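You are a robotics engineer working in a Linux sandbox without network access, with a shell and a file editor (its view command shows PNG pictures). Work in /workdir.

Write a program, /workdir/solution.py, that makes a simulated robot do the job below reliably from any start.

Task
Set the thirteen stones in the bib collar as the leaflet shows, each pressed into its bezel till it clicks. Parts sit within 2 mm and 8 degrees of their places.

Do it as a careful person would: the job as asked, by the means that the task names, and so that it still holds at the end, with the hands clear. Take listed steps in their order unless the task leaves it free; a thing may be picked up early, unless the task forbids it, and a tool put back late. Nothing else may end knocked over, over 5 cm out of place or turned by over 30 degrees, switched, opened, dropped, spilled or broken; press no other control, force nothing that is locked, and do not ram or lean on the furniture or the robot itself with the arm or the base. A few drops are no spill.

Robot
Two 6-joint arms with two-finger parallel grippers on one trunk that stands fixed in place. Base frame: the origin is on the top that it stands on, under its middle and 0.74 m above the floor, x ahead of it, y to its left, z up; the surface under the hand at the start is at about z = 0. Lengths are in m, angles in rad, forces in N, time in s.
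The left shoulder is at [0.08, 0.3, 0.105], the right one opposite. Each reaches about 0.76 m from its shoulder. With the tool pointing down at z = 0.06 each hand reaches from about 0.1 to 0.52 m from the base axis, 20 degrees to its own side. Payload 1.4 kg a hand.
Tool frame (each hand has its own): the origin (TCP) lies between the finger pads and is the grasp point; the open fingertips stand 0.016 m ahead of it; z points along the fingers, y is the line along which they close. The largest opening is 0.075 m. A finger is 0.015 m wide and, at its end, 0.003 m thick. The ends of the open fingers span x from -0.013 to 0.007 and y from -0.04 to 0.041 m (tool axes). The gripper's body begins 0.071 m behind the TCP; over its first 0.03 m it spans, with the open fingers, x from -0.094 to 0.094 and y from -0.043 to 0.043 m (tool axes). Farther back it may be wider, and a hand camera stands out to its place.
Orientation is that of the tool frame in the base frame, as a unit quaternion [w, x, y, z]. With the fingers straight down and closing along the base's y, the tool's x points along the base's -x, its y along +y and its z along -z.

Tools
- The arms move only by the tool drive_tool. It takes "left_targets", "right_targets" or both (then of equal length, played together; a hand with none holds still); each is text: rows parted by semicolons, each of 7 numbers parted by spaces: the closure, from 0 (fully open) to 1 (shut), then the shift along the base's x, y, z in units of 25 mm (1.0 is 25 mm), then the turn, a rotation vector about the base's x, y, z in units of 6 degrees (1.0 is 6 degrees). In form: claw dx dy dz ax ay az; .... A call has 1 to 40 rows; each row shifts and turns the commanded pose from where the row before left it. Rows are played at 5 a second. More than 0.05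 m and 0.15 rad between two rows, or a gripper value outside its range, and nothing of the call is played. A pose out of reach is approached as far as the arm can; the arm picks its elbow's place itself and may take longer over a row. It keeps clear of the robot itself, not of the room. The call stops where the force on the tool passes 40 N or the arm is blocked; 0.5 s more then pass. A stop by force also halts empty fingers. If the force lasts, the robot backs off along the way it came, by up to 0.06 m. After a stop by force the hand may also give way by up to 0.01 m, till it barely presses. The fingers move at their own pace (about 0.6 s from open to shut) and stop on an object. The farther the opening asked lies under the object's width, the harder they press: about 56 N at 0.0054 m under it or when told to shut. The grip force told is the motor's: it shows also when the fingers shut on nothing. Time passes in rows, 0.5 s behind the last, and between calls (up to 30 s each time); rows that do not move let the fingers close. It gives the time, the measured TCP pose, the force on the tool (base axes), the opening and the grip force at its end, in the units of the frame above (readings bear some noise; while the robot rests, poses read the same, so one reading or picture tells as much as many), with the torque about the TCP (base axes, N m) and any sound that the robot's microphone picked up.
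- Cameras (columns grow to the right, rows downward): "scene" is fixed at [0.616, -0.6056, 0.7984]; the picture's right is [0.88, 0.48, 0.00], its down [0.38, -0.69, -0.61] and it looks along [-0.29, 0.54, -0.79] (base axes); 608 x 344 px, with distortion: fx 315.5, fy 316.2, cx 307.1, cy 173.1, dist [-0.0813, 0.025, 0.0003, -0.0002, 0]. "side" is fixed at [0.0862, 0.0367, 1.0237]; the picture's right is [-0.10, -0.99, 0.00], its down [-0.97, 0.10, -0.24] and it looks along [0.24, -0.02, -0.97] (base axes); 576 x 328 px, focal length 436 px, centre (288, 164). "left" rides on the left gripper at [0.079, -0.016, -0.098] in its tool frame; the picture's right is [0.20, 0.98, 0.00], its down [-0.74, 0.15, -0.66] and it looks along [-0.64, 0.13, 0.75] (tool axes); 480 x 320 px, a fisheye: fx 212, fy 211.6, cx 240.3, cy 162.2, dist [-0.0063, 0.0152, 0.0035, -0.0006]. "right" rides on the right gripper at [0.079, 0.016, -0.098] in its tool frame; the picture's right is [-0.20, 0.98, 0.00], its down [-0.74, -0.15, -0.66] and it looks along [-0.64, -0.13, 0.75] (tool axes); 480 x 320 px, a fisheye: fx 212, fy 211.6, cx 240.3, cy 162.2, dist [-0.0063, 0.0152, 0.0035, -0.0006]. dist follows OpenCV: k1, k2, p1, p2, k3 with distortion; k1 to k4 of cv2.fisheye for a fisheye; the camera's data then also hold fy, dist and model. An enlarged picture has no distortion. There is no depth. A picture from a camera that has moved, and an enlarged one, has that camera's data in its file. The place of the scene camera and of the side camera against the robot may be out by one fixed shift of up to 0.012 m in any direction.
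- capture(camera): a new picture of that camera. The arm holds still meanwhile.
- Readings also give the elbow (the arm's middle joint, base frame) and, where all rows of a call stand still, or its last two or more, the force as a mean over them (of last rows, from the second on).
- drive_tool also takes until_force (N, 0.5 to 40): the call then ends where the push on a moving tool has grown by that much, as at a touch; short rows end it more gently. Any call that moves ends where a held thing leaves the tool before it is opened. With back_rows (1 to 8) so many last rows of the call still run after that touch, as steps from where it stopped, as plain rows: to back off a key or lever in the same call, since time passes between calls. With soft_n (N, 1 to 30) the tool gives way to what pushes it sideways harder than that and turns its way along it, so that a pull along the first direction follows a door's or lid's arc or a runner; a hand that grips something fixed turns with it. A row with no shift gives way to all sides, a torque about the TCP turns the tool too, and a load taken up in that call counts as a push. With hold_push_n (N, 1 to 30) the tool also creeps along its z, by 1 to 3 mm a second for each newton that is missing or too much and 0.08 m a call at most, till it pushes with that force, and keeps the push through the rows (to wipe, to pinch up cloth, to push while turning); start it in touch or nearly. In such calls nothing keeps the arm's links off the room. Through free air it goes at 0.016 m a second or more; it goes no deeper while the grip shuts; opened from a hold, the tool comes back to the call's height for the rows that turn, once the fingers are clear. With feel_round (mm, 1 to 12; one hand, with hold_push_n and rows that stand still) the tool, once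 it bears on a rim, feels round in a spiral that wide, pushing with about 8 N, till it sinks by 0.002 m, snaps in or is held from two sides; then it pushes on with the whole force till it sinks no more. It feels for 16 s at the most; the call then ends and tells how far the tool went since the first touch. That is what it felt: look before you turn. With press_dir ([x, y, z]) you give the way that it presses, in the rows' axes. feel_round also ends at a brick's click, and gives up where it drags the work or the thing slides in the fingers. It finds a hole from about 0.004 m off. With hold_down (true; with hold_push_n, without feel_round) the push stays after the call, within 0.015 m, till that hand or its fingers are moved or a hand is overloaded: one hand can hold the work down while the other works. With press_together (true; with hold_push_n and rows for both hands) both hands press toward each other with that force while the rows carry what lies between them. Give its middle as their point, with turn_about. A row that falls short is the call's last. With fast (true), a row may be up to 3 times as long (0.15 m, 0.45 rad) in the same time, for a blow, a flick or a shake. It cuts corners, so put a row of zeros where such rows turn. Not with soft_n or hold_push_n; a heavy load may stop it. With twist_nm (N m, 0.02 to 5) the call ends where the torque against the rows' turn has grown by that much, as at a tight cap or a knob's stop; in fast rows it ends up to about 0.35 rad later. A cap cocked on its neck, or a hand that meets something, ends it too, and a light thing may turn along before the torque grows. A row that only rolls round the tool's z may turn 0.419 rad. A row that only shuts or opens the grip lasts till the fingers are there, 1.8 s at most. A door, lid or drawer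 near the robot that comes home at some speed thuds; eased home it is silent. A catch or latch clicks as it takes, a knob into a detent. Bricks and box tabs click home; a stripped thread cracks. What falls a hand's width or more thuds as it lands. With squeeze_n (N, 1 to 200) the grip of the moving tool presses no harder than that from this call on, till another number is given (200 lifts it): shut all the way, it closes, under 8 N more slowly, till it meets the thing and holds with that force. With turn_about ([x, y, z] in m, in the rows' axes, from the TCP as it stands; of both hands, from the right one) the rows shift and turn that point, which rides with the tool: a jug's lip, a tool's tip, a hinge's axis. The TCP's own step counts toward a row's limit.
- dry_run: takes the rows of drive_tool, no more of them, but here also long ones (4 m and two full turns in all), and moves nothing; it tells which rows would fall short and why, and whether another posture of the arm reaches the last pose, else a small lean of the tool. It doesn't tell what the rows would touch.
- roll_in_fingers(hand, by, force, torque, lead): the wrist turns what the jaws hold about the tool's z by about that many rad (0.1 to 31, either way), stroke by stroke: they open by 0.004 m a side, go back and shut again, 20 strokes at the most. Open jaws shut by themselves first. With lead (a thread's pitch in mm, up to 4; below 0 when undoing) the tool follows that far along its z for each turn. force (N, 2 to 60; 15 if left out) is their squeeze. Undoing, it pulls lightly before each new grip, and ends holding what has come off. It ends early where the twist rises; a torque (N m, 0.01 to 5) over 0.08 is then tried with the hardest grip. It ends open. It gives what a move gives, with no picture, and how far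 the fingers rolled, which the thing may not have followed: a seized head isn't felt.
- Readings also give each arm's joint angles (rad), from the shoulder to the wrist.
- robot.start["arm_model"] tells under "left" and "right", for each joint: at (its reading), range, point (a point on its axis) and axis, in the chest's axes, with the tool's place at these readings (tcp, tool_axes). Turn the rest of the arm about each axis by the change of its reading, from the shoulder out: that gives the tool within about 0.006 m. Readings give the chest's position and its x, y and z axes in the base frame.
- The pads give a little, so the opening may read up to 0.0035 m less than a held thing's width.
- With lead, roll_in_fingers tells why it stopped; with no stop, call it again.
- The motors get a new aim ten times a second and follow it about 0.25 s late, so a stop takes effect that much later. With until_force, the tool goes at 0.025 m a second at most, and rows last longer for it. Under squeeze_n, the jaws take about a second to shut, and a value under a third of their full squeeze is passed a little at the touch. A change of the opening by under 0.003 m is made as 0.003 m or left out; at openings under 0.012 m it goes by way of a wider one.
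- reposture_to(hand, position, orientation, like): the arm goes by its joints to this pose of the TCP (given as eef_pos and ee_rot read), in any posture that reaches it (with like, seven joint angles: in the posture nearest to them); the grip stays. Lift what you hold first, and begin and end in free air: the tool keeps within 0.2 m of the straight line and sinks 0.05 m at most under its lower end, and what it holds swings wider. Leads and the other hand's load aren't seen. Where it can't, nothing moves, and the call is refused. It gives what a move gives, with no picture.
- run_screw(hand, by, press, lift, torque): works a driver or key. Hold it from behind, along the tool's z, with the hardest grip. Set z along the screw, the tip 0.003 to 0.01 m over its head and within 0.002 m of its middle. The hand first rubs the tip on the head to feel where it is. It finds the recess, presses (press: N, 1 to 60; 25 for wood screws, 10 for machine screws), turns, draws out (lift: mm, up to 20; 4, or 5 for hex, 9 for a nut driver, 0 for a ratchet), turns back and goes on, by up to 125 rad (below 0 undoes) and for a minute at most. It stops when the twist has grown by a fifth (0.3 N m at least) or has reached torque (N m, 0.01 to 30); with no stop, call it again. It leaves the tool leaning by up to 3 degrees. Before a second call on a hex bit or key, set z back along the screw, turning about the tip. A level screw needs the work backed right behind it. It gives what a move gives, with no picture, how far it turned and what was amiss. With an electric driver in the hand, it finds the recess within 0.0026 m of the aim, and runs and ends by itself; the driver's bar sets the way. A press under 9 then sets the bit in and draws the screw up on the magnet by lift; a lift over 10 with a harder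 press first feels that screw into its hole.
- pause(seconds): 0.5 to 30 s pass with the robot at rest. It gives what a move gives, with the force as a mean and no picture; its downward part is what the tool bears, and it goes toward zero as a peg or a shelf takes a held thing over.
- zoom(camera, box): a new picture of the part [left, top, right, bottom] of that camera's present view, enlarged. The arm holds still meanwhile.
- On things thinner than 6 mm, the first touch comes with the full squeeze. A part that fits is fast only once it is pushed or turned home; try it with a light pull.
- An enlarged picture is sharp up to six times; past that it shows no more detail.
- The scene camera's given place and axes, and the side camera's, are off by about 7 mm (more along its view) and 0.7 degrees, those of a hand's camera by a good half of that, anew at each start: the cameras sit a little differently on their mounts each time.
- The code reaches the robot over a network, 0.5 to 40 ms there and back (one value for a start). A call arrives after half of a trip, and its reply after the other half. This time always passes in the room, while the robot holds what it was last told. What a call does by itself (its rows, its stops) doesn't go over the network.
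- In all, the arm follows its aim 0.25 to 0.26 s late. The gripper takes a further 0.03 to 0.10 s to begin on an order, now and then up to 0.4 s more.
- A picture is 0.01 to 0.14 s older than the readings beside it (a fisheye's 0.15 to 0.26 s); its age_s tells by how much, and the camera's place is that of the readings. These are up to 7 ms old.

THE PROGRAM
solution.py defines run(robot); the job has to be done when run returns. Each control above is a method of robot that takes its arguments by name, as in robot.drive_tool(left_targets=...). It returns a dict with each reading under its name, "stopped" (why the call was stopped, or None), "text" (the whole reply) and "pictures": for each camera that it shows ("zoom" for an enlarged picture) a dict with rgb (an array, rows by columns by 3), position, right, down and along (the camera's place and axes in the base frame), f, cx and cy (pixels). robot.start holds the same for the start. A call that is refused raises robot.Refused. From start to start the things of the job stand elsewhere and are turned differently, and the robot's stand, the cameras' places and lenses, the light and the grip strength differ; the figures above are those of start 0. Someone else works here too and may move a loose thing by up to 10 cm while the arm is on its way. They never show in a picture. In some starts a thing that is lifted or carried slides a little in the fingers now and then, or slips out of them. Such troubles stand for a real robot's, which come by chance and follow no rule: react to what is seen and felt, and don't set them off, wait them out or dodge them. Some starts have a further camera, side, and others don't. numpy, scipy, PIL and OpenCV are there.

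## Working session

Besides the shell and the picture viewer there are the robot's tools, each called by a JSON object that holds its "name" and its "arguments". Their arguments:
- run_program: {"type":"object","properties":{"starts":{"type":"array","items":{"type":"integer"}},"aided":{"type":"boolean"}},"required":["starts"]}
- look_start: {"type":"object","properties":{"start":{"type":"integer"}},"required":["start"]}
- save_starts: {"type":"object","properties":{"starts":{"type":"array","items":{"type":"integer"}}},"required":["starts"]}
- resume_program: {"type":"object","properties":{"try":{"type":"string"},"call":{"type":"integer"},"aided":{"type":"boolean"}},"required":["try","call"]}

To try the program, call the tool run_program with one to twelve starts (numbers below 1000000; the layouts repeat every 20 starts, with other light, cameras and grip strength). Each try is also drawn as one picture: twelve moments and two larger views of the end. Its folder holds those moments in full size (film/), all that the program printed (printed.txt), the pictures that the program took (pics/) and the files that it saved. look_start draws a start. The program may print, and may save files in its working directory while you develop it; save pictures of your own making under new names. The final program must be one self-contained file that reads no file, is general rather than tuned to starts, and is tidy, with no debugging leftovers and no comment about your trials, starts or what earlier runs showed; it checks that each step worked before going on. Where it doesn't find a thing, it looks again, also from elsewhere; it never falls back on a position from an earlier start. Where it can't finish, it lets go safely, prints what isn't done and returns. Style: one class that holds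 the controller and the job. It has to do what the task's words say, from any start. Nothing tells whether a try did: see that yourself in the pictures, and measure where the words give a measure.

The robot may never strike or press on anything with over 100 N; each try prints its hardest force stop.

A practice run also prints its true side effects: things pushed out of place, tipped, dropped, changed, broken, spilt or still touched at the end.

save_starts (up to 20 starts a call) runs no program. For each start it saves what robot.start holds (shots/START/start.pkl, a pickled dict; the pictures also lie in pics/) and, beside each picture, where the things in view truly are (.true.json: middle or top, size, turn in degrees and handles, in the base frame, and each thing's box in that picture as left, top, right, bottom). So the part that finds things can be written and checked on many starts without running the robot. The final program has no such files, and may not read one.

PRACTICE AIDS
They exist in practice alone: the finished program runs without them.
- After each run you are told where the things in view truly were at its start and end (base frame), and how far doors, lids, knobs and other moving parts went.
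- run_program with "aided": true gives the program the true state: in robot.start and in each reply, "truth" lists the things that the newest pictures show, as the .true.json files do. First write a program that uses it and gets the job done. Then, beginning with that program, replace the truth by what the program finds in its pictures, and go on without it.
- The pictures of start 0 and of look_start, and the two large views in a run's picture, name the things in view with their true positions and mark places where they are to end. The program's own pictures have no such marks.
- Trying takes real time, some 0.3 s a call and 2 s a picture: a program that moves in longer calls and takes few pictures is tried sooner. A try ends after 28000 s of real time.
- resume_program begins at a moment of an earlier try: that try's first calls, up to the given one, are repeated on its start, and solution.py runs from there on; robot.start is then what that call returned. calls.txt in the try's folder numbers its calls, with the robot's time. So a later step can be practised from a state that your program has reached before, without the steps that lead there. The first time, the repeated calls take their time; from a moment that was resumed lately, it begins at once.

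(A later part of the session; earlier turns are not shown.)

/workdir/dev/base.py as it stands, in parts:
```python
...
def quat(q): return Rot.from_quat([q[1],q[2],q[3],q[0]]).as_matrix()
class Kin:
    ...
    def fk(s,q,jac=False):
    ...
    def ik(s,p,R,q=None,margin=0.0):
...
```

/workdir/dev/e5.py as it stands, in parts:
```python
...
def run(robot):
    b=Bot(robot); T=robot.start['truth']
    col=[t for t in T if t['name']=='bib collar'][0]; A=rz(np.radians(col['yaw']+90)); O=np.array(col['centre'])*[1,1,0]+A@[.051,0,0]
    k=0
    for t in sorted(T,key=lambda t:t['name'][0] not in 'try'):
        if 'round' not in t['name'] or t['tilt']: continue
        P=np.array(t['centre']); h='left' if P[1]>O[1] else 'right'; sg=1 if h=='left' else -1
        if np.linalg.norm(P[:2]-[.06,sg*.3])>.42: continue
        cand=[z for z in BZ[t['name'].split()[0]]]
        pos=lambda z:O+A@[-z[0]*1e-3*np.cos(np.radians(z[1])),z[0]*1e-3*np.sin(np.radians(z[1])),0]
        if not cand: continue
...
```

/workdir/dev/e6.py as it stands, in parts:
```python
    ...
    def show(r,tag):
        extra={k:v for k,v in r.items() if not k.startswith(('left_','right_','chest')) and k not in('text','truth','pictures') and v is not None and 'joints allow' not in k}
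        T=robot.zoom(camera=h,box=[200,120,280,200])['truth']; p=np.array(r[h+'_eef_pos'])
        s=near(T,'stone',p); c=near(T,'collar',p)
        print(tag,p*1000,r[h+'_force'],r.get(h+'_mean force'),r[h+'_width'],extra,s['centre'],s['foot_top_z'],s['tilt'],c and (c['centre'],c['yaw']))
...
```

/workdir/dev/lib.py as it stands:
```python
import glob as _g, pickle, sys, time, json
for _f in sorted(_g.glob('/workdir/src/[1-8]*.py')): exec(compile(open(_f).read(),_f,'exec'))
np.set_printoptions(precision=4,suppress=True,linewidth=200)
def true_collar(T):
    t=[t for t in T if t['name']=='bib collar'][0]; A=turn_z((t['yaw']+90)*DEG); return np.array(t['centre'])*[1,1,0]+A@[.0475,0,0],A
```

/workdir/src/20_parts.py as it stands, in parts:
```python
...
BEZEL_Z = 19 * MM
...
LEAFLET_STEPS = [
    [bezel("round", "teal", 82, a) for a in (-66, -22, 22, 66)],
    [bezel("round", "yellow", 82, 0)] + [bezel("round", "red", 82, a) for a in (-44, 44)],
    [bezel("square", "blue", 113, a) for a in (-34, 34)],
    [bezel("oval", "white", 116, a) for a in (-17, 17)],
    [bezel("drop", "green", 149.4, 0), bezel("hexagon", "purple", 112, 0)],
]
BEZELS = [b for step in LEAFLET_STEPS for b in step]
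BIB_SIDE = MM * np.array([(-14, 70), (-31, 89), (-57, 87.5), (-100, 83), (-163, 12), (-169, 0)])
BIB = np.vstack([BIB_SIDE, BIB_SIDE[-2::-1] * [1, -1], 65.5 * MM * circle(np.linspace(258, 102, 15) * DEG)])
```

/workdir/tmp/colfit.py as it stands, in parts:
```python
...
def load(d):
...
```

```bash
cd /workdir && cat > tmp/dyn3.py <<'EOF'
exec(open('/workdir/dev/base.py').read())
np.set_printoptions(precision=2)
rows=[]
for s in (1,9):
    L,am=pickle.load(open(f'runs/012_start{s}/dyn.pkl','rb')); st=pickle.load(open(f'shots/{s}/start.pkl','rb')); st['arm_model']=am
    for h in('left','right'):
        K=Kin(st,h); prev=None
        for i,e in enumerate(L):
            r=e['read']; q0=np.array(r[h+'_joint angles'])[K.idx]
            q=K.ik(np.array(r[h+'_eef_pos']),quat(r[h+'_ee_rot']),q0)[0]; qc=K.ik(*e['cmd'][h],q)[0]
            J=K.fk(q,True)[2]
            if prev is not None: rows.append(dict(s=s,h=h,i=i,q=q,qc=qc,q0=q0,pq=prev[0],pqc=prev[1],tag=e['tag'],J=J,F=np.array(r.get(h+'_mean force',r[h+'_force'])),M=np.array(r[h+'_moment']),p=np.array(r[h+'_eef_pos']),pc=e['cmd'][h][0]))
            prev=(q,qc)
d=np.degrees
for tag in('slow2','slow5'):
    R=[r for r in rows if r['tag']==tag]; lag=d([r['qc']-r['q'] for r in R]); dq=d([r['q']-r['pq'] for r in R])
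    print(tag,'band',np.array([np.mean((lag*np.sign(dq))[np.abs(dq[:,j])>.3,j]) for j in range(6)]),'sd',np.array([np.std((lag*np.sign(dq))[np.abs(dq[:,j])>.3,j]) for j in range(6)]),'mean',np.array([(lag[dq[:,j]>.3,j].mean()+lag[dq[:,j]<-.3,j].mean())/2 for j in range(6)]))
    band=np.array([np.mean((lag*np.sign(dq))[np.abs(dq[:,j])>.3,j]) for j in range(6)])
    pred=[r['J']@(np.clip(r['pq'],r['qc']-np.radians(band),r['qc']+np.radians(band))-r['q']) for r in R]; print('   pred err',np.std(pred,0)*1000)
for tag in('dith0','dith1'):
    R=[r for r in rows if r['tag']==tag]; lag=d([r['qc']-r['q'] for r in R]); e=np.array([r['p']-r['pc'] for r in R])*1000; print(tag,lag.mean(0),lag.std(0),e.mean(0),e.std(0))
for r in [r for r in rows if r['tag']=='press'][:20]: print((r['p']-r['pc'])*1000,r['p'][2]*1000,r['F'],r['M'],d(r['qc']-r['q']),r['J'].T@np.r_[r['F'],0,0,0],r['J'].T@np.r_[r['F'],r['M']])
R=[r for r in rows if r['tag']=='press']; lag=np.array([r['qc']-r['q'] for r in R]); tau=np.array([-r['J'].T@np.r_[r['F'],r['M']] for r in R])
print('k',(lag*tau).sum(0)/(lag*lag).sum(0),[round(np.corrcoef(lag[:,j],tau[:,j])[0,1],2) for j in range(6)])
EOF
python tmp/dyn3.py
```

```text
slow2 band [0.2  0.61 0.48 0.26 0.27 0.27] sd [0.13 0.27 0.28 0.25 0.12 0.17] mean [ 0.04 -0.18 -0.12  0.08  0.04 -0.03]
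   pred err [0.79 0.61 1.   2.35 3.97 2.98]
slow5 band [0.19 0.56 0.38 0.26 0.35 0.27] sd [0.11 0.23 0.32 0.24 0.16 0.16] mean [ 0.03 -0.09 -0.13  0.08  0.02  0.01]
   pred err [0.88 0.65 0.82 2.68 3.3  2.34]
dith0 [ 0.01 -0.22 -0.21  0.11  0.03  0.02] [0.12 0.22 0.29 0.23 0.1  0.16] [-0.78  0.23 -2.04] [1.05 0.71 1.14]
dith1 [ 0.03 -0.1  -0.23  0.01 -0.   -0.06] [0.1  0.2  0.34 0.2  0.09 0.15] [-1.15  0.25 -1.31] [1.18 0.59 0.87]
[1.69 1.11 4.3 ] 29.3 [0.01 0.65 2.17] [ 0.04  0.05 -0.03] [ 0.25  0.41  0.49 -0.55 -0.04  0.32] [-0.2  -0.65 -0.38  0.12  0.17 -0.01] [-0.17 -0.58 -0.31  0.18  0.19 -0.04]
[ 2.29  0.81 16.6 ] 26.599999999999998 [ 2.56 -1.11 10.04] [-0.1   0.09 -0.02] [ 0.14  1.82  1.54 -2.37 -0.26  0.21] [ 0.09 -3.3  -3.04 -0.41  0.33 -0.1 ] [ 0.11 -3.26 -2.99 -0.37  0.21 -0.12]
[ 2.09  1.61 35.7 ] 25.7 [ 0.31 -1.46 20.47] [-0.14  0.17 -0.03] [-0.14  3.88  3.24 -5.83 -1.14 -0.31] [ 0.43 -6.34 -4.64  0.29  0.53 -0.02] [ 0.46 -6.24 -4.54  0.39  0.33 -0.05]
[-5.41  2.01 35.6 ] 25.6 [-5.99 -0.19 19.18] [-0.12  0.   -0.02] [-0.53  4.5   2.12 -6.17 -1.08 -0.71] [ 0.66 -5.45 -2.26  1.83  0.25  0.24] [ 0.68 -5.5  -2.31  1.78  0.14  0.22]
[ 2.59 -5.29 35.4 ] 25.4 [-1.29 -4.22 20.67] [-0.01  0.08  0.09] [-0.97  3.94  3.27 -5.18 -0.74 -0.98] [ 1.45 -6.38 -4.62  0.32 -0.01  0.08] [ 1.36 -6.31 -4.56  0.38 -0.05  0.17]
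[ 9.49  1.51 35.5 ] 25.5 [ 0.05 -1.09 20.02] [-0.1   0.14 -0.02] [ 0.15  4.07  3.16 -4.24 -1.5   0.17] [ 0.33 -6.16 -4.54  0.23  0.57 -0.04] [ 0.35 -6.07 -4.46  0.32  0.42 -0.05]
[ 1.59  7.71 35.4 ] 25.4 [-4.53  1.74 18.75] [-0.15  0.06 -0.08] [ 0.19  4.39  2.22 -5.37 -2.21  0.35] [-0.08 -5.35 -2.39  1.63  0.67  0.13] [ 0.   -5.36 -2.4   1.62  0.51  0.05]
[ 1.79  1.81 49.5 ] 24.5 [-2.72 -3.05 27.52] [-0.13  0.15  0.  ] [-0.6   5.76  3.92 -7.97 -2.12 -0.68] [ 1.22 -8.31 -5.47  0.93  0.41  0.1 ] [ 1.22 -8.23 -5.39  1.01  0.23  0.1 ]
[ 2.19  1.51 25.9 ] 25.9 [-4.34 -0.96 13.48] [-0.01 -0.11  0.03] [-0.66  3.37  1.44 -2.98 -2.21 -0.74] [ 0.74 -3.85 -1.73  1.16  0.08  0.16] [ 0.71 -3.95 -1.83  1.05  0.12  0.2 ]
[2.19 1.91 6.9 ] 26.9 [-5.15  1.86  2.22] [ 0.01 -0.1   0.04] [-0.1   1.46 -0.38  0.32 -1.12 -0.1 ] [-0.07 -0.25  1.3   1.37  0.02  0.19] [-0.11 -0.34  1.21  1.28  0.07  0.23]
[-0.01 -1.74  4.1 ] 29.1 [-1.08 -0.38  1.22] [0.01 0.   0.06] [-0.3   0.62  0.13 -0.28 -0.12 -0.34] [ 0.24 -0.33  0.04  0.27 -0.14 -0.01] [ 0.18 -0.33  0.05  0.27 -0.13  0.05]
[ 0.39 -1.84 17.2 ] 27.2 [ 3.5  -0.99  9.8 ] [0.06 0.14 0.06] [-0.26  1.51  1.91 -2.91 -0.01 -0.3 ] [-0.03 -3.52 -3.21 -0.58 -0.33  0.12] [-0.09 -3.37 -3.06 -0.43 -0.31  0.18]
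[-0.21 -2.74 36.2 ] 26.200000000000003 [ 1.61  0.77 18.66] [ 0.11  0.17 -0.01] [ 0.01  4.31  2.33 -4.83  0.99  0.17] [-0.43 -6.27 -4.48  0.11 -0.44  0.04] [-0.42 -6.08 -4.29  0.3  -0.37  0.03]
[-7.61 -2.04 36.  ] 26.0 [-5.36  1.67 16.65] [ 0.18 -0.08  0.01] [-0.05  4.9   1.14 -5.19  1.11  0.01] [ 0.   -5.06 -1.77  1.82 -0.47 -0.17] [-0.01 -5.1  -1.82  1.77 -0.28 -0.16]
[ 0.09 -8.24 36.3 ] 26.3 [ 1.3  -0.62 18.4 ] [0.14 0.13 0.04] [-0.32  4.27  2.33 -4.53  2.03 -0.4 ] [ 0.07 -6.17 -4.43  0.1  -0.72  0.09] [ 0.03 -6.01 -4.27  0.25 -0.6   0.14]
[ 7.09 -2.74 36.2 ] 26.200000000000003 [ 2.47  2.98 18.49] [-0.02  0.22 -0.13] [ 0.72  4.18  2.65 -3.57  2.05  0.73] [-1.26 -6.23 -4.67 -0.1  -0.1  -0.  ] [-1.13 -6.02 -4.46  0.12 -0.17 -0.12]
[-0.51  4.46 36.  ] 26.0 [-3.72  4.91 17.1 ] [-0.05  0.07 -0.05] [ 1.06  4.69  1.69 -4.56  0.98  1.11] [-1.25 -5.27 -2.21  1.54  0.09 -0.24] [-1.2  -5.22 -2.16  1.6   0.03 -0.29]
[-0.31 -2.44 50.  ] 25.0 [ 0.86  1.63 25.35] [0.15 0.17 0.03] [ 0.35  5.86  3.3  -7.14  1.66  0.39] [-0.64 -8.4  -5.64  0.48 -0.59  0.01] [-0.67 -8.2  -5.45  0.67 -0.48  0.04]
[-0.41 -2.74 26.7 ] 26.700000000000003 [-4.66  2.66 11.14] [-0.1   0.04 -0.02] [ 0.3   3.71  0.87 -2.55  1.66  0.34] [-0.4  -3.27 -0.8   1.49 -0.12 -0.18] [-0.38 -3.25 -0.78  1.51 -0.23 -0.2 ]
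[-0.41 -2.14  7.7 ] 27.7 [-6.63  2.23  0.5 ] [-0.09 -0.04 -0.06] [ 0.19  1.74 -0.75  0.42  1.2   0.25] [-0.05  0.37  2.08  1.68  0.11 -0.24] [ 0.01  0.31  2.02  1.62  0.03 -0.29]
k [70.36 77.68 78.61  9.58  9.88 11.24] [np.float64(0.94), np.float64(0.91), np.float64(0.96), np.float64(0.33), np.float64(0.74), np.float64(0.77)]
```

```bash
cd /workdir
cat tmp/prof.py; python - <<'EOF'
import cv2
im=cv2.imread('/workdir/tmp/m2.png'); print(im.shape)
cv2.imwrite('/workdir/tmp/m2.png',cv2.vconcat([im[i*576:i*576+330] for i in range(3)]))
EOF
```

```text
exec(open('/workdir/dev/lib.py').read())
L=[e for e in pickle.load(open('runs/008_start6/log.pkl','rb')) if e['tag']=='body']
ims=[]
for e,ax,off in((L[0],0,[0,.0385,0]),(L[0],0,[0,-.016,0]),(L[4],1,[.005,0,0])):
    v=as_view(e['pic']); p=np.array(e['read']['left_eef_pos']); q=e['read']['left_ee_rot']; R=Rotation.from_quat(q[1:]+q[:1]).as_matrix()
    a,z=np.meshgrid(np.arange(-.13,.13,.0005),np.arange(-.15,.03,.0005)); X=np.zeros(a.shape+(3,)); X[...,ax]=a; X[...,2]=z; X+=off
    im=np.nan_to_num(sample(v.rgb,project(v,X@R.T+p))).astype(np.uint8)
    for k in range(0,520,40): im[:,k+20 if k<500 else 0]=(0,160,255)
    for k in range(20,360,40): im[k]=(0,160,255)
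    im[300]=255,0,0; im[:,260]=255,0,0
    ims.append(im)
cv2.imwrite('tmp/m.png',np.hstack(ims)[...,::-1])
(1728, 1152, 3)
```

View /workdir/tmp/m2.png

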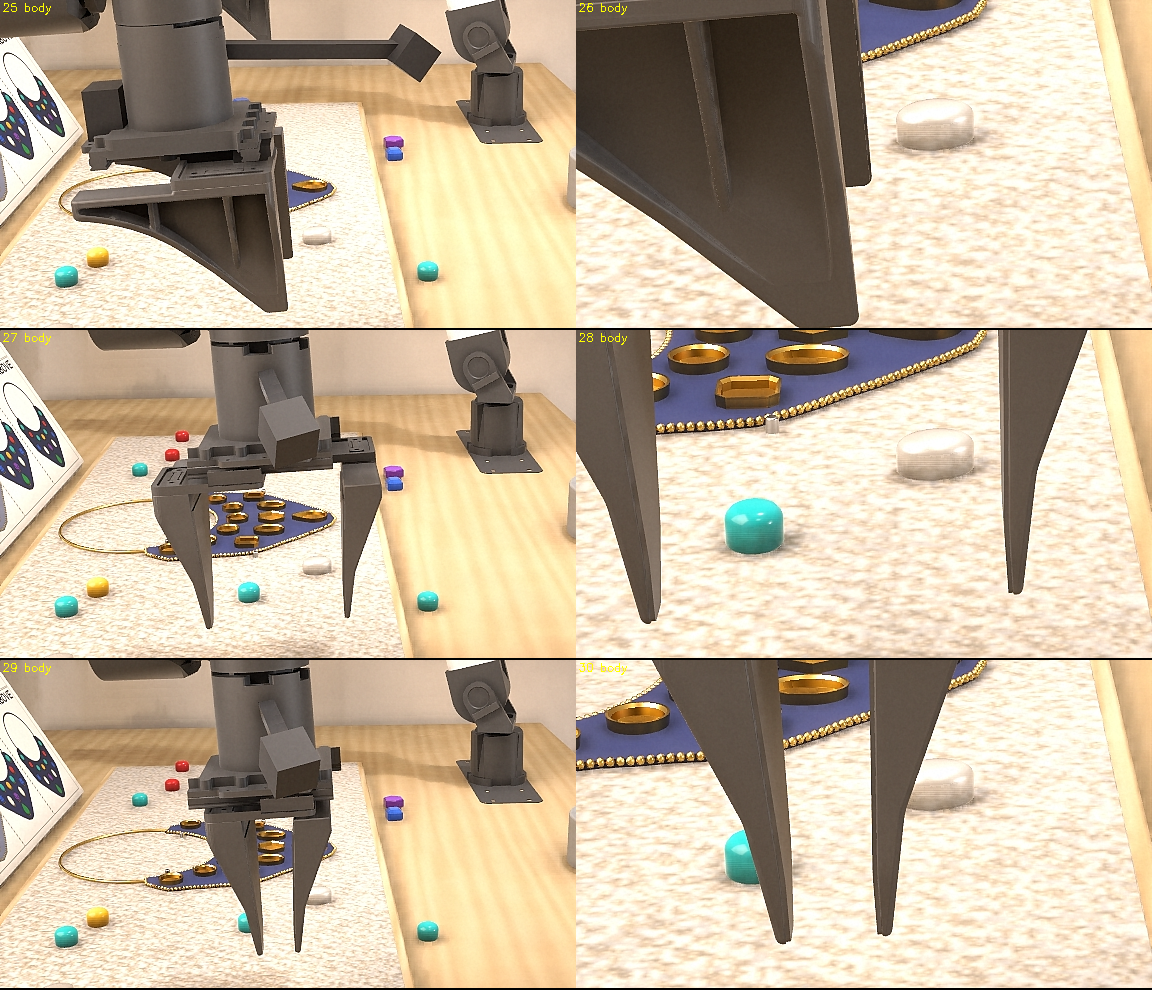

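```bash
cd /workdir
mkdir -p old && cp src/* old/ && rm src/* && cat > src/10_head.py <<'EOF'
"""Set the thirteen stones in the bib collar, in the order of the leaflet.

Both arms are first calibrated by their hand cameras, on their own fingertips and on the collar's
bezels. Each stone is then measured by its outline, turned face up or handed on if need be, brought
over its bezel by sight and pressed until the microphone hears it snap.
"""
from types import SimpleNamespace as Record

import cv2
import numpy as np
from numpy.linalg import inv, norm
from scipy.optimize import least_squares
from scipy.spatial.transform import Rotation

MM = 0.001
DEG = np.pi / 180
UP = np.array([0.0, 0.0, 1.0])
LEVEL = np.array([1.0, 1.0, 0.0])


# ---------------------------------------------------------------- geometry

def turn(vectors):
    vectors = np.asarray(vectors, float)
    return Rotation.from_rotvec(vectors.reshape(-1, 3)).as_matrix().reshape(vectors.shape + (3,))


def turn_about(axis, angles):
    return turn(np.multiply.outer(angles, np.eye(3)["xyz".index(axis)]))


def turn_vector(rots):
    return Rotation.from_matrix(rots.reshape(-1, 3, 3)).as_rotvec().reshape(rots.shape[:-1])


def pose(rot=np.eye(3), pos=np.zeros(3)):
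    rot, pos = np.asarray(rot, float), np.asarray(pos, float)
    result = np.zeros(np.broadcast_shapes(rot.shape[:-2], pos.shape[:-1]) + (4, 4))
    result[..., :3, :3], result[..., :3, 3], result[..., 3, 3] = rot, pos, 1
    return result


def rot_of(frames):
    return frames[..., :3, :3]


def pos_of(frames):
    return frames[..., :3, 3]


def yaw_of(frames):
    return np.arctan2(frames[..., 1, 0], frames[..., 0, 0])


def placed(frames, points):
    return points @ rot_of(frames).swapaxes(-1, -2) + frames[..., None, :3, 3]


def nudged(frames, shift, twist=np.zeros(3)):
    """Frames shifted, and turned about their own origins, along the outer axes."""
    return pose(turn(twist) @ rot_of(frames), pos_of(frames) + shift)


def gap(a, b):
    """The shift and twist that nudge frames a onto frames b."""
    twist = turn_vector(rot_of(b) @ rot_of(a).swapaxes(-1, -2))
    return np.concatenate([pos_of(b) - pos_of(a), twist], -1)


def tool_rot(yaw, tilt):
    """Fingers down with the camera behind them; a positive tilt lowers the camera's side."""
    return turn_about("z", yaw) @ turn_about("y", np.pi - tilt)


def unit(v):
    return v / (norm(v, axis=-1, keepdims=True) + 1e-12)


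def circle(angles):
    return np.stack([np.cos(angles), np.sin(angles)], -1)


def lifted(points, z):
    return np.c_[points, np.broadcast_to(z, len(points))]


def combinations(*values):
    return [grid.ravel() for grid in np.meshgrid(*values, indexing="ij")]


def along_outline(corners, count):
    """Evenly spread points on an anticlockwise polygon and its outward normals there.

    Columns after the first two are carried along."""
    edges = np.roll(corners, -1, 0) - corners
    lengths = norm(edges[:, :2], axis=1) + 1e-12
    ends = np.cumsum(lengths)
    at = (np.arange(count) + 0.5) * ends[-1] / count
    i = np.searchsorted(ends, at)
    ways = edges[i] / lengths[i, None]
    return corners[i] + edges[i] - ways * (ends[i] - at)[:, None], np.c_[ways[:, 1], -ways[:, 0]]


def grown(corners, by):
    """An anticlockwise polygon with every side moved outward."""
    ways = unit(np.roll(corners, -1, 0) - corners)
    after = np.c_[ways[:, 1], -ways[:, 0]]
    before = np.roll(after, 1, 0)
    return corners + by * (before + after) / (1 + (before * after).sum(1))[:, None]

EOF
cp old/20_parts.py src/20_parts.py
cat >> src/20_parts.py <<'EOF'
BIB_MIDDLE = np.array([-0.1, 0.0, BEZEL_Z])

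# Board frame: origin on the table under its middle, x toward the leaflet, which leans back behind it.
BOARD = np.array([(0.15, -0.34), (0.15, 0.34), (-0.15, 0.34), (-0.15, -0.34)])
BOARD_UNDER_COLLAR = pose(pos=[-0.0605, 0, 0])
LEAFLET_FOOT = 0.16
LEAFLET_SLOPE = 1.7

EOF
cat > src/25_arm.py <<'EOF'

# ---------------------------------------------------------------- the arms

FULL_OPENING = 75 * MM
TIP_Z = 16 * MM
STIFFNESS = np.array([80.0, 80.0, 80.0, 10.0, 10.0, 10.0])
DEAD_BAND = DEG * np.array([0.2, 0.58, 0.43, 0.26, 0.3, 0.27])
SAG = DEG * np.array([0.0, -0.13, -0.12, 0.08, 0.0, 0.0])
CALIBRATION_SPREAD = np.r_[DEG * np.array([0.5, 1.0, 1.0, 4.0, 2.5, 3.0]), [0.03] * 3,
                           DEG * np.array([0.5, 0.8, 3.0]), [0.3 * DEG] * 3]


def read_pose(reply, side):
    w, x, y, z = reply[side + "_ee_rot"]
    return pose(Rotation.from_quat([x, y, z, w]).as_matrix(), reply[side + "_eef_pos"])


def new_arm(start, side):
    """An arm's chain of joints, its camera, and room for their calibration."""
    model = start["arm_model"][side]
    used = norm(model["axis"], axis=1) > 0.5
    chest = pose(np.transpose(start["chest axes"]), start["chest position"])
    tool = pose(Rotation.from_matrix(np.transpose(model["tool_axes"])).as_matrix(), model["tcp"])
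    lens = as_view(start["pictures"][side])
    mount = inv(read_pose(start, side)) @ lens.pose
    points = placed(chest, np.array(model["point"])[used])
    return Record(side=side, inward=-np.sign(points[0, 1]), used=used, points=points,
                  axes=unit(np.array(model["axis"])[used] @ rot_of(chest).T), tool=chest @ tool,
                  start=np.array(model["at"])[used], limits=np.array(model["range"])[used],
                  lens=lens, told_mount=mount, mount=mount, errors=np.zeros(15), sightings=[],
                  command=read_pose(start, side), opening=FULL_OPENING)


def chain(arm, joints):
    """Tool poses and Jacobians as the motors have them."""
    rots = turn(arm.axes * (joints - arm.start)[..., None])
    links = pose(rots, arm.points - (rots @ arm.points[..., None])[..., 0])
    frame, frames = np.eye(4), []
    for i in range(6):
        frame = frame @ links[..., i, :, :]
        frames.append(frame)
    frames = np.stack(frames, -3)
    tool = frame @ arm.tool
    axes = (rot_of(frames) @ arm.axes[..., None])[..., 0]
    levers = pos_of(tool)[..., None, :] - placed(frames, arm.points[:, None])[..., 0, :]
    return tool, np.concatenate([np.cross(axes, levers), axes], -1).swapaxes(-1, -2)


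def base_error(arm, errors):
    rot = turn(errors[9:12])
    return pose(rot, arm.points[0] - rot @ arm.points[0] + errors[6:9])


def tool_pose(arm, joints, errors=None):
    """Where the tool truly is at these joint readings."""
    errors = arm.errors if errors is None else errors
    return base_error(arm, errors) @ chain(arm, joints + errors[:6])[0]


def camera_mount(arm, errors=None):
    """The camera's true pose on the tool; a turn of the mount leaves the fingertips where they are seen."""
    twist = turn((arm.errors if errors is None else errors)[12:])
    return pose(twist, TIP_Z * (UP - twist @ UP)) @ arm.mount


def solve_chain(arm, goals, joints, low, high, rounds=14):
    """Joint angles for the goals; at a joint's end the place is kept and the tool leans."""
    weights = np.array([1, 1, 1, 0.03, 0.03, 0.03])
    for _ in range(rounds):
        tool, jacobian = chain(arm, joints)
        miss, jacobian = (gap(tool, goals) * weights)[..., None], jacobian * weights[:, None]
        for _ in range(2):
            back = jacobian.swapaxes(-1, -2)
            step = np.linalg.solve(back @ jacobian + 1e-6 * np.eye(6), back @ miss)[..., 0]
            stuck = ((joints <= low) & (step < 0)) | ((joints >= high) & (step > 0))
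            jacobian = jacobian * ~stuck[..., None, :]
        joints = np.clip(joints + step * 0.5 / np.maximum(0.5, np.abs(step).max(-1, keepdims=True)), low, high)
    return joints


def joints_read(arm, told, near):
    return solve_chain(arm, told, near, -np.inf, np.inf, 4)


def joints_for(arm, goals, near=None):
    """Joint readings that truly bring the tool to the goals, and whether they reach them."""
    offsets = arm.errors[:6]
    low = arm.limits[:, 0] + np.maximum(offsets, 0) + 2.5 * DEG
    high = arm.limits[:, 1] + np.minimum(offsets, 0) - 2.5 * DEG
    if near is None:
        outward = pos_of(goals) - arm.points[0]
        bearing = np.arctan2(outward[..., 1], outward[..., 0])
        roll = (np.arctan2(-goals[..., 0, 1], goals[..., 1, 1]) - bearing + np.pi) % (2 * np.pi) - np.pi
        near = (arm.start + np.multiply.outer(bearing * arm.axes[0, 2] - arm.start[0], np.eye(6)[0])
                + np.multiply.outer(roll * np.sign(arm.axes[5, 2]) - arm.start[5], np.eye(6)[5]))
    joints = solve_chain(arm, inv(base_error(arm, arm.errors)) @ goals, np.clip(near, low, high), low, high)
    miss = gap(tool_pose(arm, joints - offsets), goals)
    return joints - offsets, (norm(miss[..., :3], axis=-1) < 0.5 * MM) & (norm(miss[..., 3:], axis=-1) < 0.7 * DEG)


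def calibrate(arm):
    """Fit the joints' zeros, the base's place and the mount's turn to sightings of the collar.

    Gives each sighting's misfit in millimetres."""
    joints, cameras = map(np.array, zip(*arm.sightings))
    tools = cameras @ inv(arm.mount)

    def misses(errors):
        seen = tool_pose(arm, joints, errors) @ camera_mount(arm, errors) @ inv(arm.mount)
        return gap(seen, tools) / ([0.7 * MM, 0.7 * MM, 0.5 * MM] + [0.17 * DEG] * 3)

    def misfit(errors):
        miss = misses(errors).ravel()
        return np.r_[miss / (1 + (miss / 3)**2)**0.25, errors / CALIBRATION_SPREAD]
    arm.errors = least_squares(misfit, arm.errors, x_scale=CALIBRATION_SPREAD).x
    return 0.7 * norm(misses(arm.errors)[:, :3], axis=1)


def finger(z_top):
    """Corners of a finger's end up to a height, with y measured outward from its pad."""
    thickness = np.interp(z_top, [-7, 16], [6.2, 2.6])
    back = np.interp(z_top, [-7, 16], [-26, -5])
    return MM * np.array([(x, y, z) for z, t, xs in ((16, 2.6, (6, -5)), (z_top, thickness, (6.3, back)))
                          for x in xs for y in (0, t)])


def both_fingers(points, opening):
    return [(points + [0, opening / 2, 0]) * [1, side, 1] for side in (1, -1)]


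def gripper_points(opening):
    """Points on the underside of the fingers and of the gripper's body and camera."""
    z, across, out = combinations(np.r_[16:-8:-2, -8:-44:-5], np.linspace(0, 1, 7), [0, 0.5, 1])
    back = np.interp(z, [-44, -37, -23, 16], [-100, -70, -42, -5])
    thickness = np.interp(z, [-44, -7, 16], [22, 6.2, 2.6])
    fingers = np.vstack(both_fingers(MM * np.c_[6 + (back - 6) * across, thickness * out, z], opening))
    rail = np.transpose(combinations(np.linspace(-105, 15, 9), np.linspace(-55, 55, 9), [-62]))
    motor = np.transpose(combinations([-110, -90], [-30, 0, 30], [-90, -130, -170]))
    camera = [(x, y, z) for x, z in ((68, -100), (85, -92), (96, -109)) for y in np.linspace(-30, 30, 7)]
    return fingers, MM * np.vstack([rail, motor, camera])

EOF
cat > src/30_pics.py <<'EOF'

# ---------------------------------------------------------------- pictures

def as_view(picture):
    axes = np.array([picture["right"], picture["down"], picture["along"]]).T
    return Record(rgb=np.asarray(picture["rgb"], np.float32), model=picture.get("model"),
                  pose=pose(Rotation.from_matrix(axes).as_matrix(), picture["position"]),
                  focal=np.array([picture["f"], picture.get("fy", picture["f"])], float),
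                  centre=np.array([picture["cx"], picture["cy"]], float),
                  dist=np.array(picture.get("dist", np.zeros(4)), float))


def posed(view, camera):
    return Record(**{**vars(view), "pose": camera})


def project(view, points):
    local = (points - pos_of(view.pose)) @ rot_of(view.pose)
    k = view.dist
    if view.model == "fisheye":
        off = np.hypot(local[..., :1], local[..., 1:2]) + 1e-12
        t = np.arctan2(off, local[..., 2:])
        flat = local[..., :2] / off * t * (1 + k[0] * t**2 + k[1] * t**4 + k[2] * t**6 + k[3] * t**8)
    else:
        flat = local[..., :2] / np.maximum(local[..., 2:], 1e-4)
        if view.model:
            r2 = np.minimum((flat**2).sum(-1, keepdims=True), 4.0)
            flat = flat * (1 + k[0] * r2 + k[1] * r2**2)
    return flat * view.focal + view.centre


def sample(image, pixels):
    """Image values at pixel places; NaN outside the picture."""
    at = np.clip(pixels, -1e4, 1e4).astype(np.float32)
    return cv2.remap(image, at[..., 0], at[..., 1], cv2.INTER_LINEAR, borderValue=(np.nan,) * 4)


def blurred(image, sigma):
    return cv2.GaussianBlur(image, (0, 0), sigma)


def blueness(rgb):
    return np.log((rgb[..., 2] + 8) / (rgb[..., 0] + 8))


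def hull_mask(shape, outlines):
    """One over the convex hull of each set of pixels, zero elsewhere."""
    mask = np.zeros(shape[:2], np.uint8)
    for pixels in outlines:
        hull = cv2.convexHull(np.round(16 * np.clip(pixels, -1e4, 1e4)).astype(np.int32))
        cv2.fillConvexPoly(mask, hull, 255, cv2.LINE_AA, 4)
    return mask.astype(np.float32) / 255


def without(view, solids):
    """The view with NaN where these convex solids hide it."""
    hidden = hull_mask(view.rgb.shape, [project(view, points) for points in solids]) > 0
    return Record(**{**vars(view), "rgb": np.where(hidden[..., None], np.float32(np.nan), view.rgb)})


def peak_offsets(scores, places, heights):
    """Where in each row the score is best, refined on the heights, and the height there."""
    k = np.clip(scores.argmax(1), 1, len(places) - 2)
    rows = np.arange(len(scores))
    a, b, c = heights[rows, k - 1], heights[rows, k], heights[rows, k + 1]
    shift = np.clip(0.5 * (a - c) / np.minimum(a - 2 * b + c, -1e-6), -1, 1)
    return places[k] + shift * (places[1] - places[0]), b


def best_match(scores):
    """Row and column, between whole cells, of the highest score."""
    i, j = np.unravel_index(scores.argmax(), scores.shape)
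    lines = scores[None, :, j], scores[None, i]
    return np.array([peak_offsets(line, np.arange(line.size), line)[0][0] for line in lines])


def plane_grid(x_range, y_range, cell, z):
    xs, ys = np.arange(*x_range, cell), np.arange(*y_range, cell)
    return np.stack([*np.meshgrid(xs, ys, indexing="ij"), np.full((len(xs), len(ys)), z)], -1)


def painted(grid, polygons):
    """A mask over a plane grid, from (polygon, value) pairs."""
    cell = grid[1, 0, 0] - grid[0, 0, 0]
    mask = np.zeros(grid.shape[:2], np.uint8)
    for polygon, value in polygons:
        corners = np.round((polygon - grid[0, 0, :2])[:, ::-1] / cell * 16).astype(np.int32)
        cv2.fillPoly(mask, [corners], 255 * value, cv2.LINE_AA, 4)
    return mask.astype(np.float32) / 255


def plane_blueness(view, grid):
    plane = sample(blueness(blurred(view.rgb, 0.7)), project(view, grid))
    seen = np.isfinite(plane)
    if seen.sum() < 100:
        return np.zeros_like(plane)
    return np.clip(np.where(seen, plane - np.median(plane[seen]), 0), -0.5, 0.9).astype(np.float32)


def finger_cover(opening):
    """Convex solids, in the tool frame, that cover the fingers and the gripper's body with some margin."""
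    stem = np.array([(x, y, z) for z, t, xs in ((-7, 6.2, (7, -26)), (-44, 24, (9, -100)), (-70, 30, (9, -100)))
                     for x in xs for y in (0, t)])
    margin = 0.7 * MM * np.transpose(combinations([-1, 1], [-1, 1], [-1, 1]))
    parts = [(part[:, None] + margin).reshape(-1, 3) for part in (finger(-7), MM * stem)]
    body = MM * np.transpose(combinations([-105, 15], [-60, 60], [-62, -75]))
    return [solid for part in parts for solid in both_fingers(part, opening)] + [body]


def fit_fingertips(view, opening):
    """The camera's pose on the tool, from where it sees the open fingertips; None if they don't show."""
    darkness = -np.log(blurred(view.rgb.mean(2), 0.7) + 30)
    tips = np.vstack(both_fingers(MM * np.array([[6, 1.3, 16]]), opening))
    for reach in (45, 8, 4):
        drawn = hull_mask(darkness.shape, [project(view, f) for f in both_fingers(finger(-7), opening)])
        found = project(view, tips)
        for tip in found:
            u, v = np.round(tip).astype(int)
            wide = 2 * reach + 41
            scores = cv2.matchTemplate(cv2.getRectSubPix(darkness, (wide, wide), (int(u), int(v + 10))),
                                       blurred(cv2.getRectSubPix(drawn, (41, 41), (int(u), int(v + 10))), 1.0),
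                                       cv2.TM_CCOEFF_NORMED)
            if scores.max() < 0.75:
                return None
            tip += best_match(scores)[::-1] - reach
        fit = least_squares(lambda x: (project(posed(view, nudged(view.pose, x)), tips) - found).ravel(),
                            np.zeros(3), x_scale=MM)
        view = posed(view, nudged(view.pose, fit.x))
    return view.pose if np.abs(fit.fun).max() < 4 else None

EOF
cat > src/40_collar.py <<'EOF'

# ---------------------------------------------------------------- seeing the collar

def collar_pattern(grid, yaw=0.0):
    rot = turn_about("z", yaw)[:2, :2]
    return painted(grid, [(BIB @ rot.T, 1)] + [(b.rim @ rot.T, 0) for b in BEZELS])


def search_collar(view):
    """How well, and at what pose, the collar matches best anywhere before the robot."""
    cell = 3 * MM
    grid = plane_grid((-0.05, 0.85), (-0.6, 0.6), cell, BEZEL_Z)
    plane = plane_blueness(view, grid)
    patch = plane_grid((-0.12, 0.12), (-0.12, 0.12), cell, 0)
    blank = cv2.blur(plane**2, patch.shape[:2], anchor=(0, 0)) < 0.005
    best = (-1.0, None)
    for yaw in np.arange(-180, 180, 5) * DEG:
        rot = turn_about("z", yaw)
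        middle = rot @ BIB_MIDDLE
        scores = cv2.matchTemplate(plane, blurred(collar_pattern(patch + middle, yaw), 0.7), cv2.TM_CCOEFF_NORMED)
        scores[blank[:len(scores), :scores.shape[1]]] = 0
        i, j = np.unravel_index(scores.argmax(), scores.shape)
        if scores[i, j] > best[0]:
            best = (scores[i, j], pose(rot, (grid[i, j] - patch[0, 0] - middle) * LEVEL))
    return best


def shifted_view(view, x):
    return posed(view, nudged(view.pose, x[:3], x[3:]))


def rough_collar_fit(view, slack):
    """Correct a camera pose (collar frame) that is out by up to some centimetres."""
    cell, pad, half, near = 1 * MM, 45, 18, 9
    grid = plane_grid((-0.235, 0.055), (-0.155, 0.155), cell, BEZEL_Z)
    plane = plane_blueness(view, grid)
    pattern = blurred(collar_pattern(grid), 1.0)
    scores = cv2.matchTemplate(plane, pattern[pad:-pad, pad:-pad], cv2.TM_CCOEFF_NORMED)
    shift = np.round(best_match(scores)).astype(int) - pad
    start = np.r_[-shift * cell, 0, 0, 0, 0]
    places, pixels = [], []
    for b in BEZELS:
        i, j = np.round((b.at - grid[0, 0, :2]) / cell).astype(int)
        u, v = i + shift[0] - near, j + shift[1] - near
        window = plane[max(u - half, 0):u + half + 2 * near + 1, max(v - half, 0):v + half + 2 * near + 1]
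        if window.shape != (2 * (half + near) + 1,) * 2:
            continue
        scores = cv2.matchTemplate(window, pattern[i - half:i + half + 1, j - half:j + half + 1], cv2.TM_CCOEFF_NORMED)
        if scores.max() > 0.55:
            places.append(grid[i, j])
            pixels.append(project(view, grid[u, v] + np.r_[best_match(scores) * cell, 0]))
    if len(places) < 3:
        return shifted_view(view, start)
    places, pixels = np.array(places), np.array(pixels)
    scale = view.focal[0] * MM / norm(places - pos_of(view.pose), axis=1)[:, None]

    def misfit(x):
        miss = (project(shifted_view(view, x), places) - pixels) / scale
        return np.r_[(miss / (1 + miss**2)**0.25).ravel(), x / slack]
    return shifted_view(view, least_squares(misfit, start, x_scale=0.02).x)


def image_normals(view, points, normals):
    """Pixel places of points on a level outline, and the unit directions across it, outward."""
    pixels = project(view, points)
    ways = unit(project(view, points + 0.1 * MM * np.cross(UP, normals)) - pixels)
    across = np.c_[-ways[:, 1], ways[:, 0]]
    return pixels, across * np.sign(((project(view, points + 0.1 * MM * normals) - pixels) * across).sum(1))[:, None]


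def fine_collar_fit(view, expected, slack, filled):
    """Fit a camera pose (collar frame) to the bezels' rims; gives it and the share of rim points found."""
    points, normals = map(np.vstack, zip(*(along_outline(b.rim, 36) for b in BEZELS)))
    facing = (unit(pos_of(view.pose)[:2] - points) * normals).sum(1)
    usable = ~np.repeat([b.number in filled for b in BEZELS], 36) | (facing > 0.1)
    points, normals = lifted(points[usable], BEZEL_Z), lifted(normals[usable], 0)
    rgb = blurred(view.rgb, 0.7)
    cloth = sample(rgb, project(view, points + 3 * MM * normals)[None])[0]
    cloth = cloth[np.isfinite(cloth).all(1)]
    if len(cloth) < 30:
        return view.pose, 0.0
    ratio = np.percentile(cloth[:, :2].mean(1) / (cloth[:, 2] + 1), 35)
    gold = rgb[..., :2].mean(2) - ratio * rgb[..., 2]
    x, view = gap(expected, view.pose), posed(view, expected)
    for reach in (3.0, 1.5, 0.8, 0.5):
        now = shifted_view(view, x)
        pixels, across = image_normals(now, points, normals)
        per_mm = norm(project(now, points + MM * now.pose[:3, 0]) - pixels, axis=1)
        step = np.maximum(0.1 * per_mm, 0.5)
        span = int(np.clip(reach * np.median(per_mm / step), 3, 30))
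        places = np.arange(-span - 3, span + 10)
        profile = sample(gold, pixels[:, None] + (across * step[:, None])[:, None] * places[:, None])
        inside = np.isfinite(profile).all(1)
        profile = np.nan_to_num(profile)
        drop = np.maximum(profile[:, 1:-11] - profile[:, 5:-7], 0)
        beyond = np.maximum(profile[:, 8:-4], profile[:, 12:]).clip(0)
        score = drop / (drop + 30) - 0.8 * beyond / (beyond + 30)
        around = np.abs(np.arange(2 * span + 1) - score.argmax(1)[:, None]) <= 2
        offsets, _ = peak_offsets(np.where(around, drop, -1), places[3:-9], drop)
        good = inside & (score.max(1) > 0.15)
        if good.sum() < 25:
            return now.pose, 0.0
        targets = pixels + across * (offsets * step)[:, None]

        def misfit(y):
            miss = ((project(shifted_view(view, y), points[good]) - targets[good]) * across[good]).sum(1)
            miss = miss / (3 * reach * step[good])
            return np.r_[np.sign(miss) * np.sqrt(np.log1p(miss**2)), y / slack]
        result = least_squares(misfit, x, x_scale=0.02, max_nfev=12)
        x = result.x
    return shifted_view(view, x).pose, (np.abs(result.fun[:-6]) < 1.0).sum() / max(inside.sum(), 60)

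EOF
python - <<'EOF'
s=open('/workdir/src/20_parts.py').read()
s=s.replace("BEZELS = [b for step in LEAFLET_STEPS for b in step]\n","BEZELS = [b for step in LEAFLET_STEPS for b in step]\nfor _number, _bezel in enumerate(BEZELS):\n    _bezel.number = _number\n")
open('/workdir/src/20_parts.py','w').write(s)
EOF
cat > dev/lib.py <<'EOF'
import glob as _g, pickle, sys, time, json
for _f in sorted(_g.glob('/workdir/src/[1-8]*.py')): exec(compile(open(_f).read(),_f,'exec'))
np.set_printoptions(precision=3,suppress=True,linewidth=200)
def true_collar(T):
    t=[t for t in T if t['name']=='bib collar'][0]; A=turn_about('z',(t['yaw']+90)*DEG); return pose(A,np.array(t['centre'])*[1,1,0]+A@[.0475,0,0])
def start(s): return pickle.load(open(f'/workdir/shots/{s}/start.pkl','rb'))
def montage(ims,cols,size=None,fn='/workdir/tmp/m.png'):
    if size: ims=[cv2.resize(i,(size,size*i.shape[0]//i.shape[1]),interpolation=cv2.INTER_AREA) for i in ims]
    ims=list(ims)
    while len(ims)%cols: ims.append(ims[0]*0)
    cv2.imwrite(fn,np.vstack([np.hstack(ims[i:i+cols]) for i in range(0,len(ims),cols)])[...,::-1])
def u8(v): return np.nan_to_num(v.rgb).astype(np.uint8).copy()
def poly(im,px,c,closed=True): cv2.polylines(im,[np.round(np.clip(px,-1e4,1e4)*16).astype(np.int32)],closed,c,1,cv2.LINE_AA,4)
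def text(im,t,y=14,s=.5): cv2.putText(im,t,(3,y),0,s,(0,0,0),3); cv2.putText(im,t,(3,y),0,s,(255,255,0),1)
EOF
cat > tmp/c1.py <<'EOF'
exec(open('/workdir/dev/lib.py').read())
for s in (5,6,10,17):
    L=pickle.load(open(f'runs/008_start{s}/log.pkl','rb')); st=start(s)
    for h in('right','left'):
        arm=new_arm(st,h); E=[e for e in L if e['h']==h]
        e=E[0]; v=as_view(e['pic']); t=time.time()
        m=fit_fingertips(posed(v,arm.told_mount),e['read'][h+'_width']); arm.mount=m
        C=true_collar(st['truth'] if 'truth' in st else e['truth']) if 0 else true_collar(E[5]['truth']); sh=[]
        for e in E:
            if e['tag']!='collar': continue
            v=as_view(e['pic']); q=joints_read(arm,v.pose@inv(arm.told_mount),np.array(e['read'][h+'_joint angles'])[arm.used])
            T=tool_pose(arm,q); v=posed(v,T@camera_mount(arm)); v=without(v,[placed(T,x) for x in finger_cover(0)])
            v=posed(v,inv(C)@v.pose); slack=np.r_[[.03]*3,[.07]*3]
            cam,share=fine_collar_fit(rough_collar_fit(v,slack),v.pose,slack,[]); sh.append(share)
            if share>.6: arm.sightings.append((q,C@cam)); miss=calibrate(arm)
        print(s,h,'mount',(pos_of(m)-pos_of(arm.told_mount))*1000,np.round(sh,1)); print('   ',np.degrees(arm.errors[:6]).round(1),arm.errors[6:9]*1000,np.degrees(arm.errors[9:]).round(2),'miss %.2f %.2f'%(np.median(miss),miss.max()),'%.1fs'%(time.time()-t))
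t=time.time(); x,y,yaw=combinations(np.linspace(.1,.55,10),np.linspace(-.1,.5,10),np.arange(0,360,30)*DEG); q,ok=joints_for(arm,pose(tool_rot(yaw,0.),np.c_[x,y,x*0+.035])); print(len(ok),ok.mean(),time.time()-t); print(arm.limits,arm.axes,arm.start)
EOF
python tmp/c1.py
```

```text
Traceback (most recent call last):
  File "/workdir/tmp/c1.py", line 12, in <module>
    T=tool_pose(arm,q); v=posed(v,T@camera_mount(arm)); v=without(v,[placed(T,x) for x in finger_cover(0)])
                                    ~~~~~~~~~~~~^^^^^
  File "/workdir/src/25_arm.py", line 63, in camera_mount
    return pose(twist, TIP_Z * (UP - twist @ UP)) @ arm.mount
           ~~~~~~~~~~~~~~~~~~~~~~~~~~~~~~~~~~~~~~~^~~~~~~~~~~
ValueError: matmul: Input operand 1 does not have enough dimensions (has 0, gufunc core with signature (n?,k),(k,m?)->(n?,m?) requires 1)
```

```bash
cd /workdir && cat > tmp/f2.py <<'EOF'
exec(open('/workdir/dev/lib.py').read())
import glob
ims=[]
for d in sorted(glob.glob('runs/00[78]_*')):
    s=int(d.split('start')[1]); L=pickle.load(open(d+'/log.pkl','rb')); st=start(s)
    for h in('right','left'):
        arm=new_arm(st,h); e=[e for e in L if e['h']==h and e['tag']=='fingers'][0]; v=posed(as_view(e['pic']),arm.told_mount); w=e['read'][h+'_width']
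        m=fit_fingertips(v,w); print(s,h,w,None if m is None else (pos_of(m)-pos_of(arm.told_mount))*1000)
        im=u8(v); vv=v if m is None else posed(v,m)
        for f in both_fingers(finger(-7),w): poly(im,cv2.convexHull(project(vv,f).astype(np.float32))[:,0],(255,0,0))
        ims.append(im[140:340])
montage(ims[:12],3)
EOF
python tmp/f2.py
```

```text
1 right 0.0749 None
1 left 0.0749 [ 2.082  1.975 -0.663]
10 right 0.0749 [-7.823 -2.636  9.795]
10 left 0.0749 [ 1.989 -4.275 -3.294]
14 right 0.0751 [1.491 0.02  0.68 ]
14 left 0.0751 [-3.098  2.08   5.623]
17 right 0.0751 [ 9.585  1.589 -3.83 ]
17 left 0.0751 [-3.237 -5.016  2.61 ]
2 right 0.0749 [-1.594  1.101  5.996]
2 left 0.0749 [ 5.6   -3.418 -8.801]
3 right 0.075 [ 2.476 -1.44  -2.487]
3 left 0.075 [ 4.793 -2.522 -2.662]
10 right 0.0749 [-7.639 -2.648  9.951]
10 left 0.0749 [ 1.99  -4.276 -3.32 ]
17 right 0.0751 [ 9.581  1.584 -3.855]
17 left 0.0751 [-3.236 -5.014  2.613]
5 right 0.075 None
5 left 0.075 [0.903 1.183 3.97 ]
6 right 0.075 None
6 left 0.075 [-6.607 -0.677 12.062]
```

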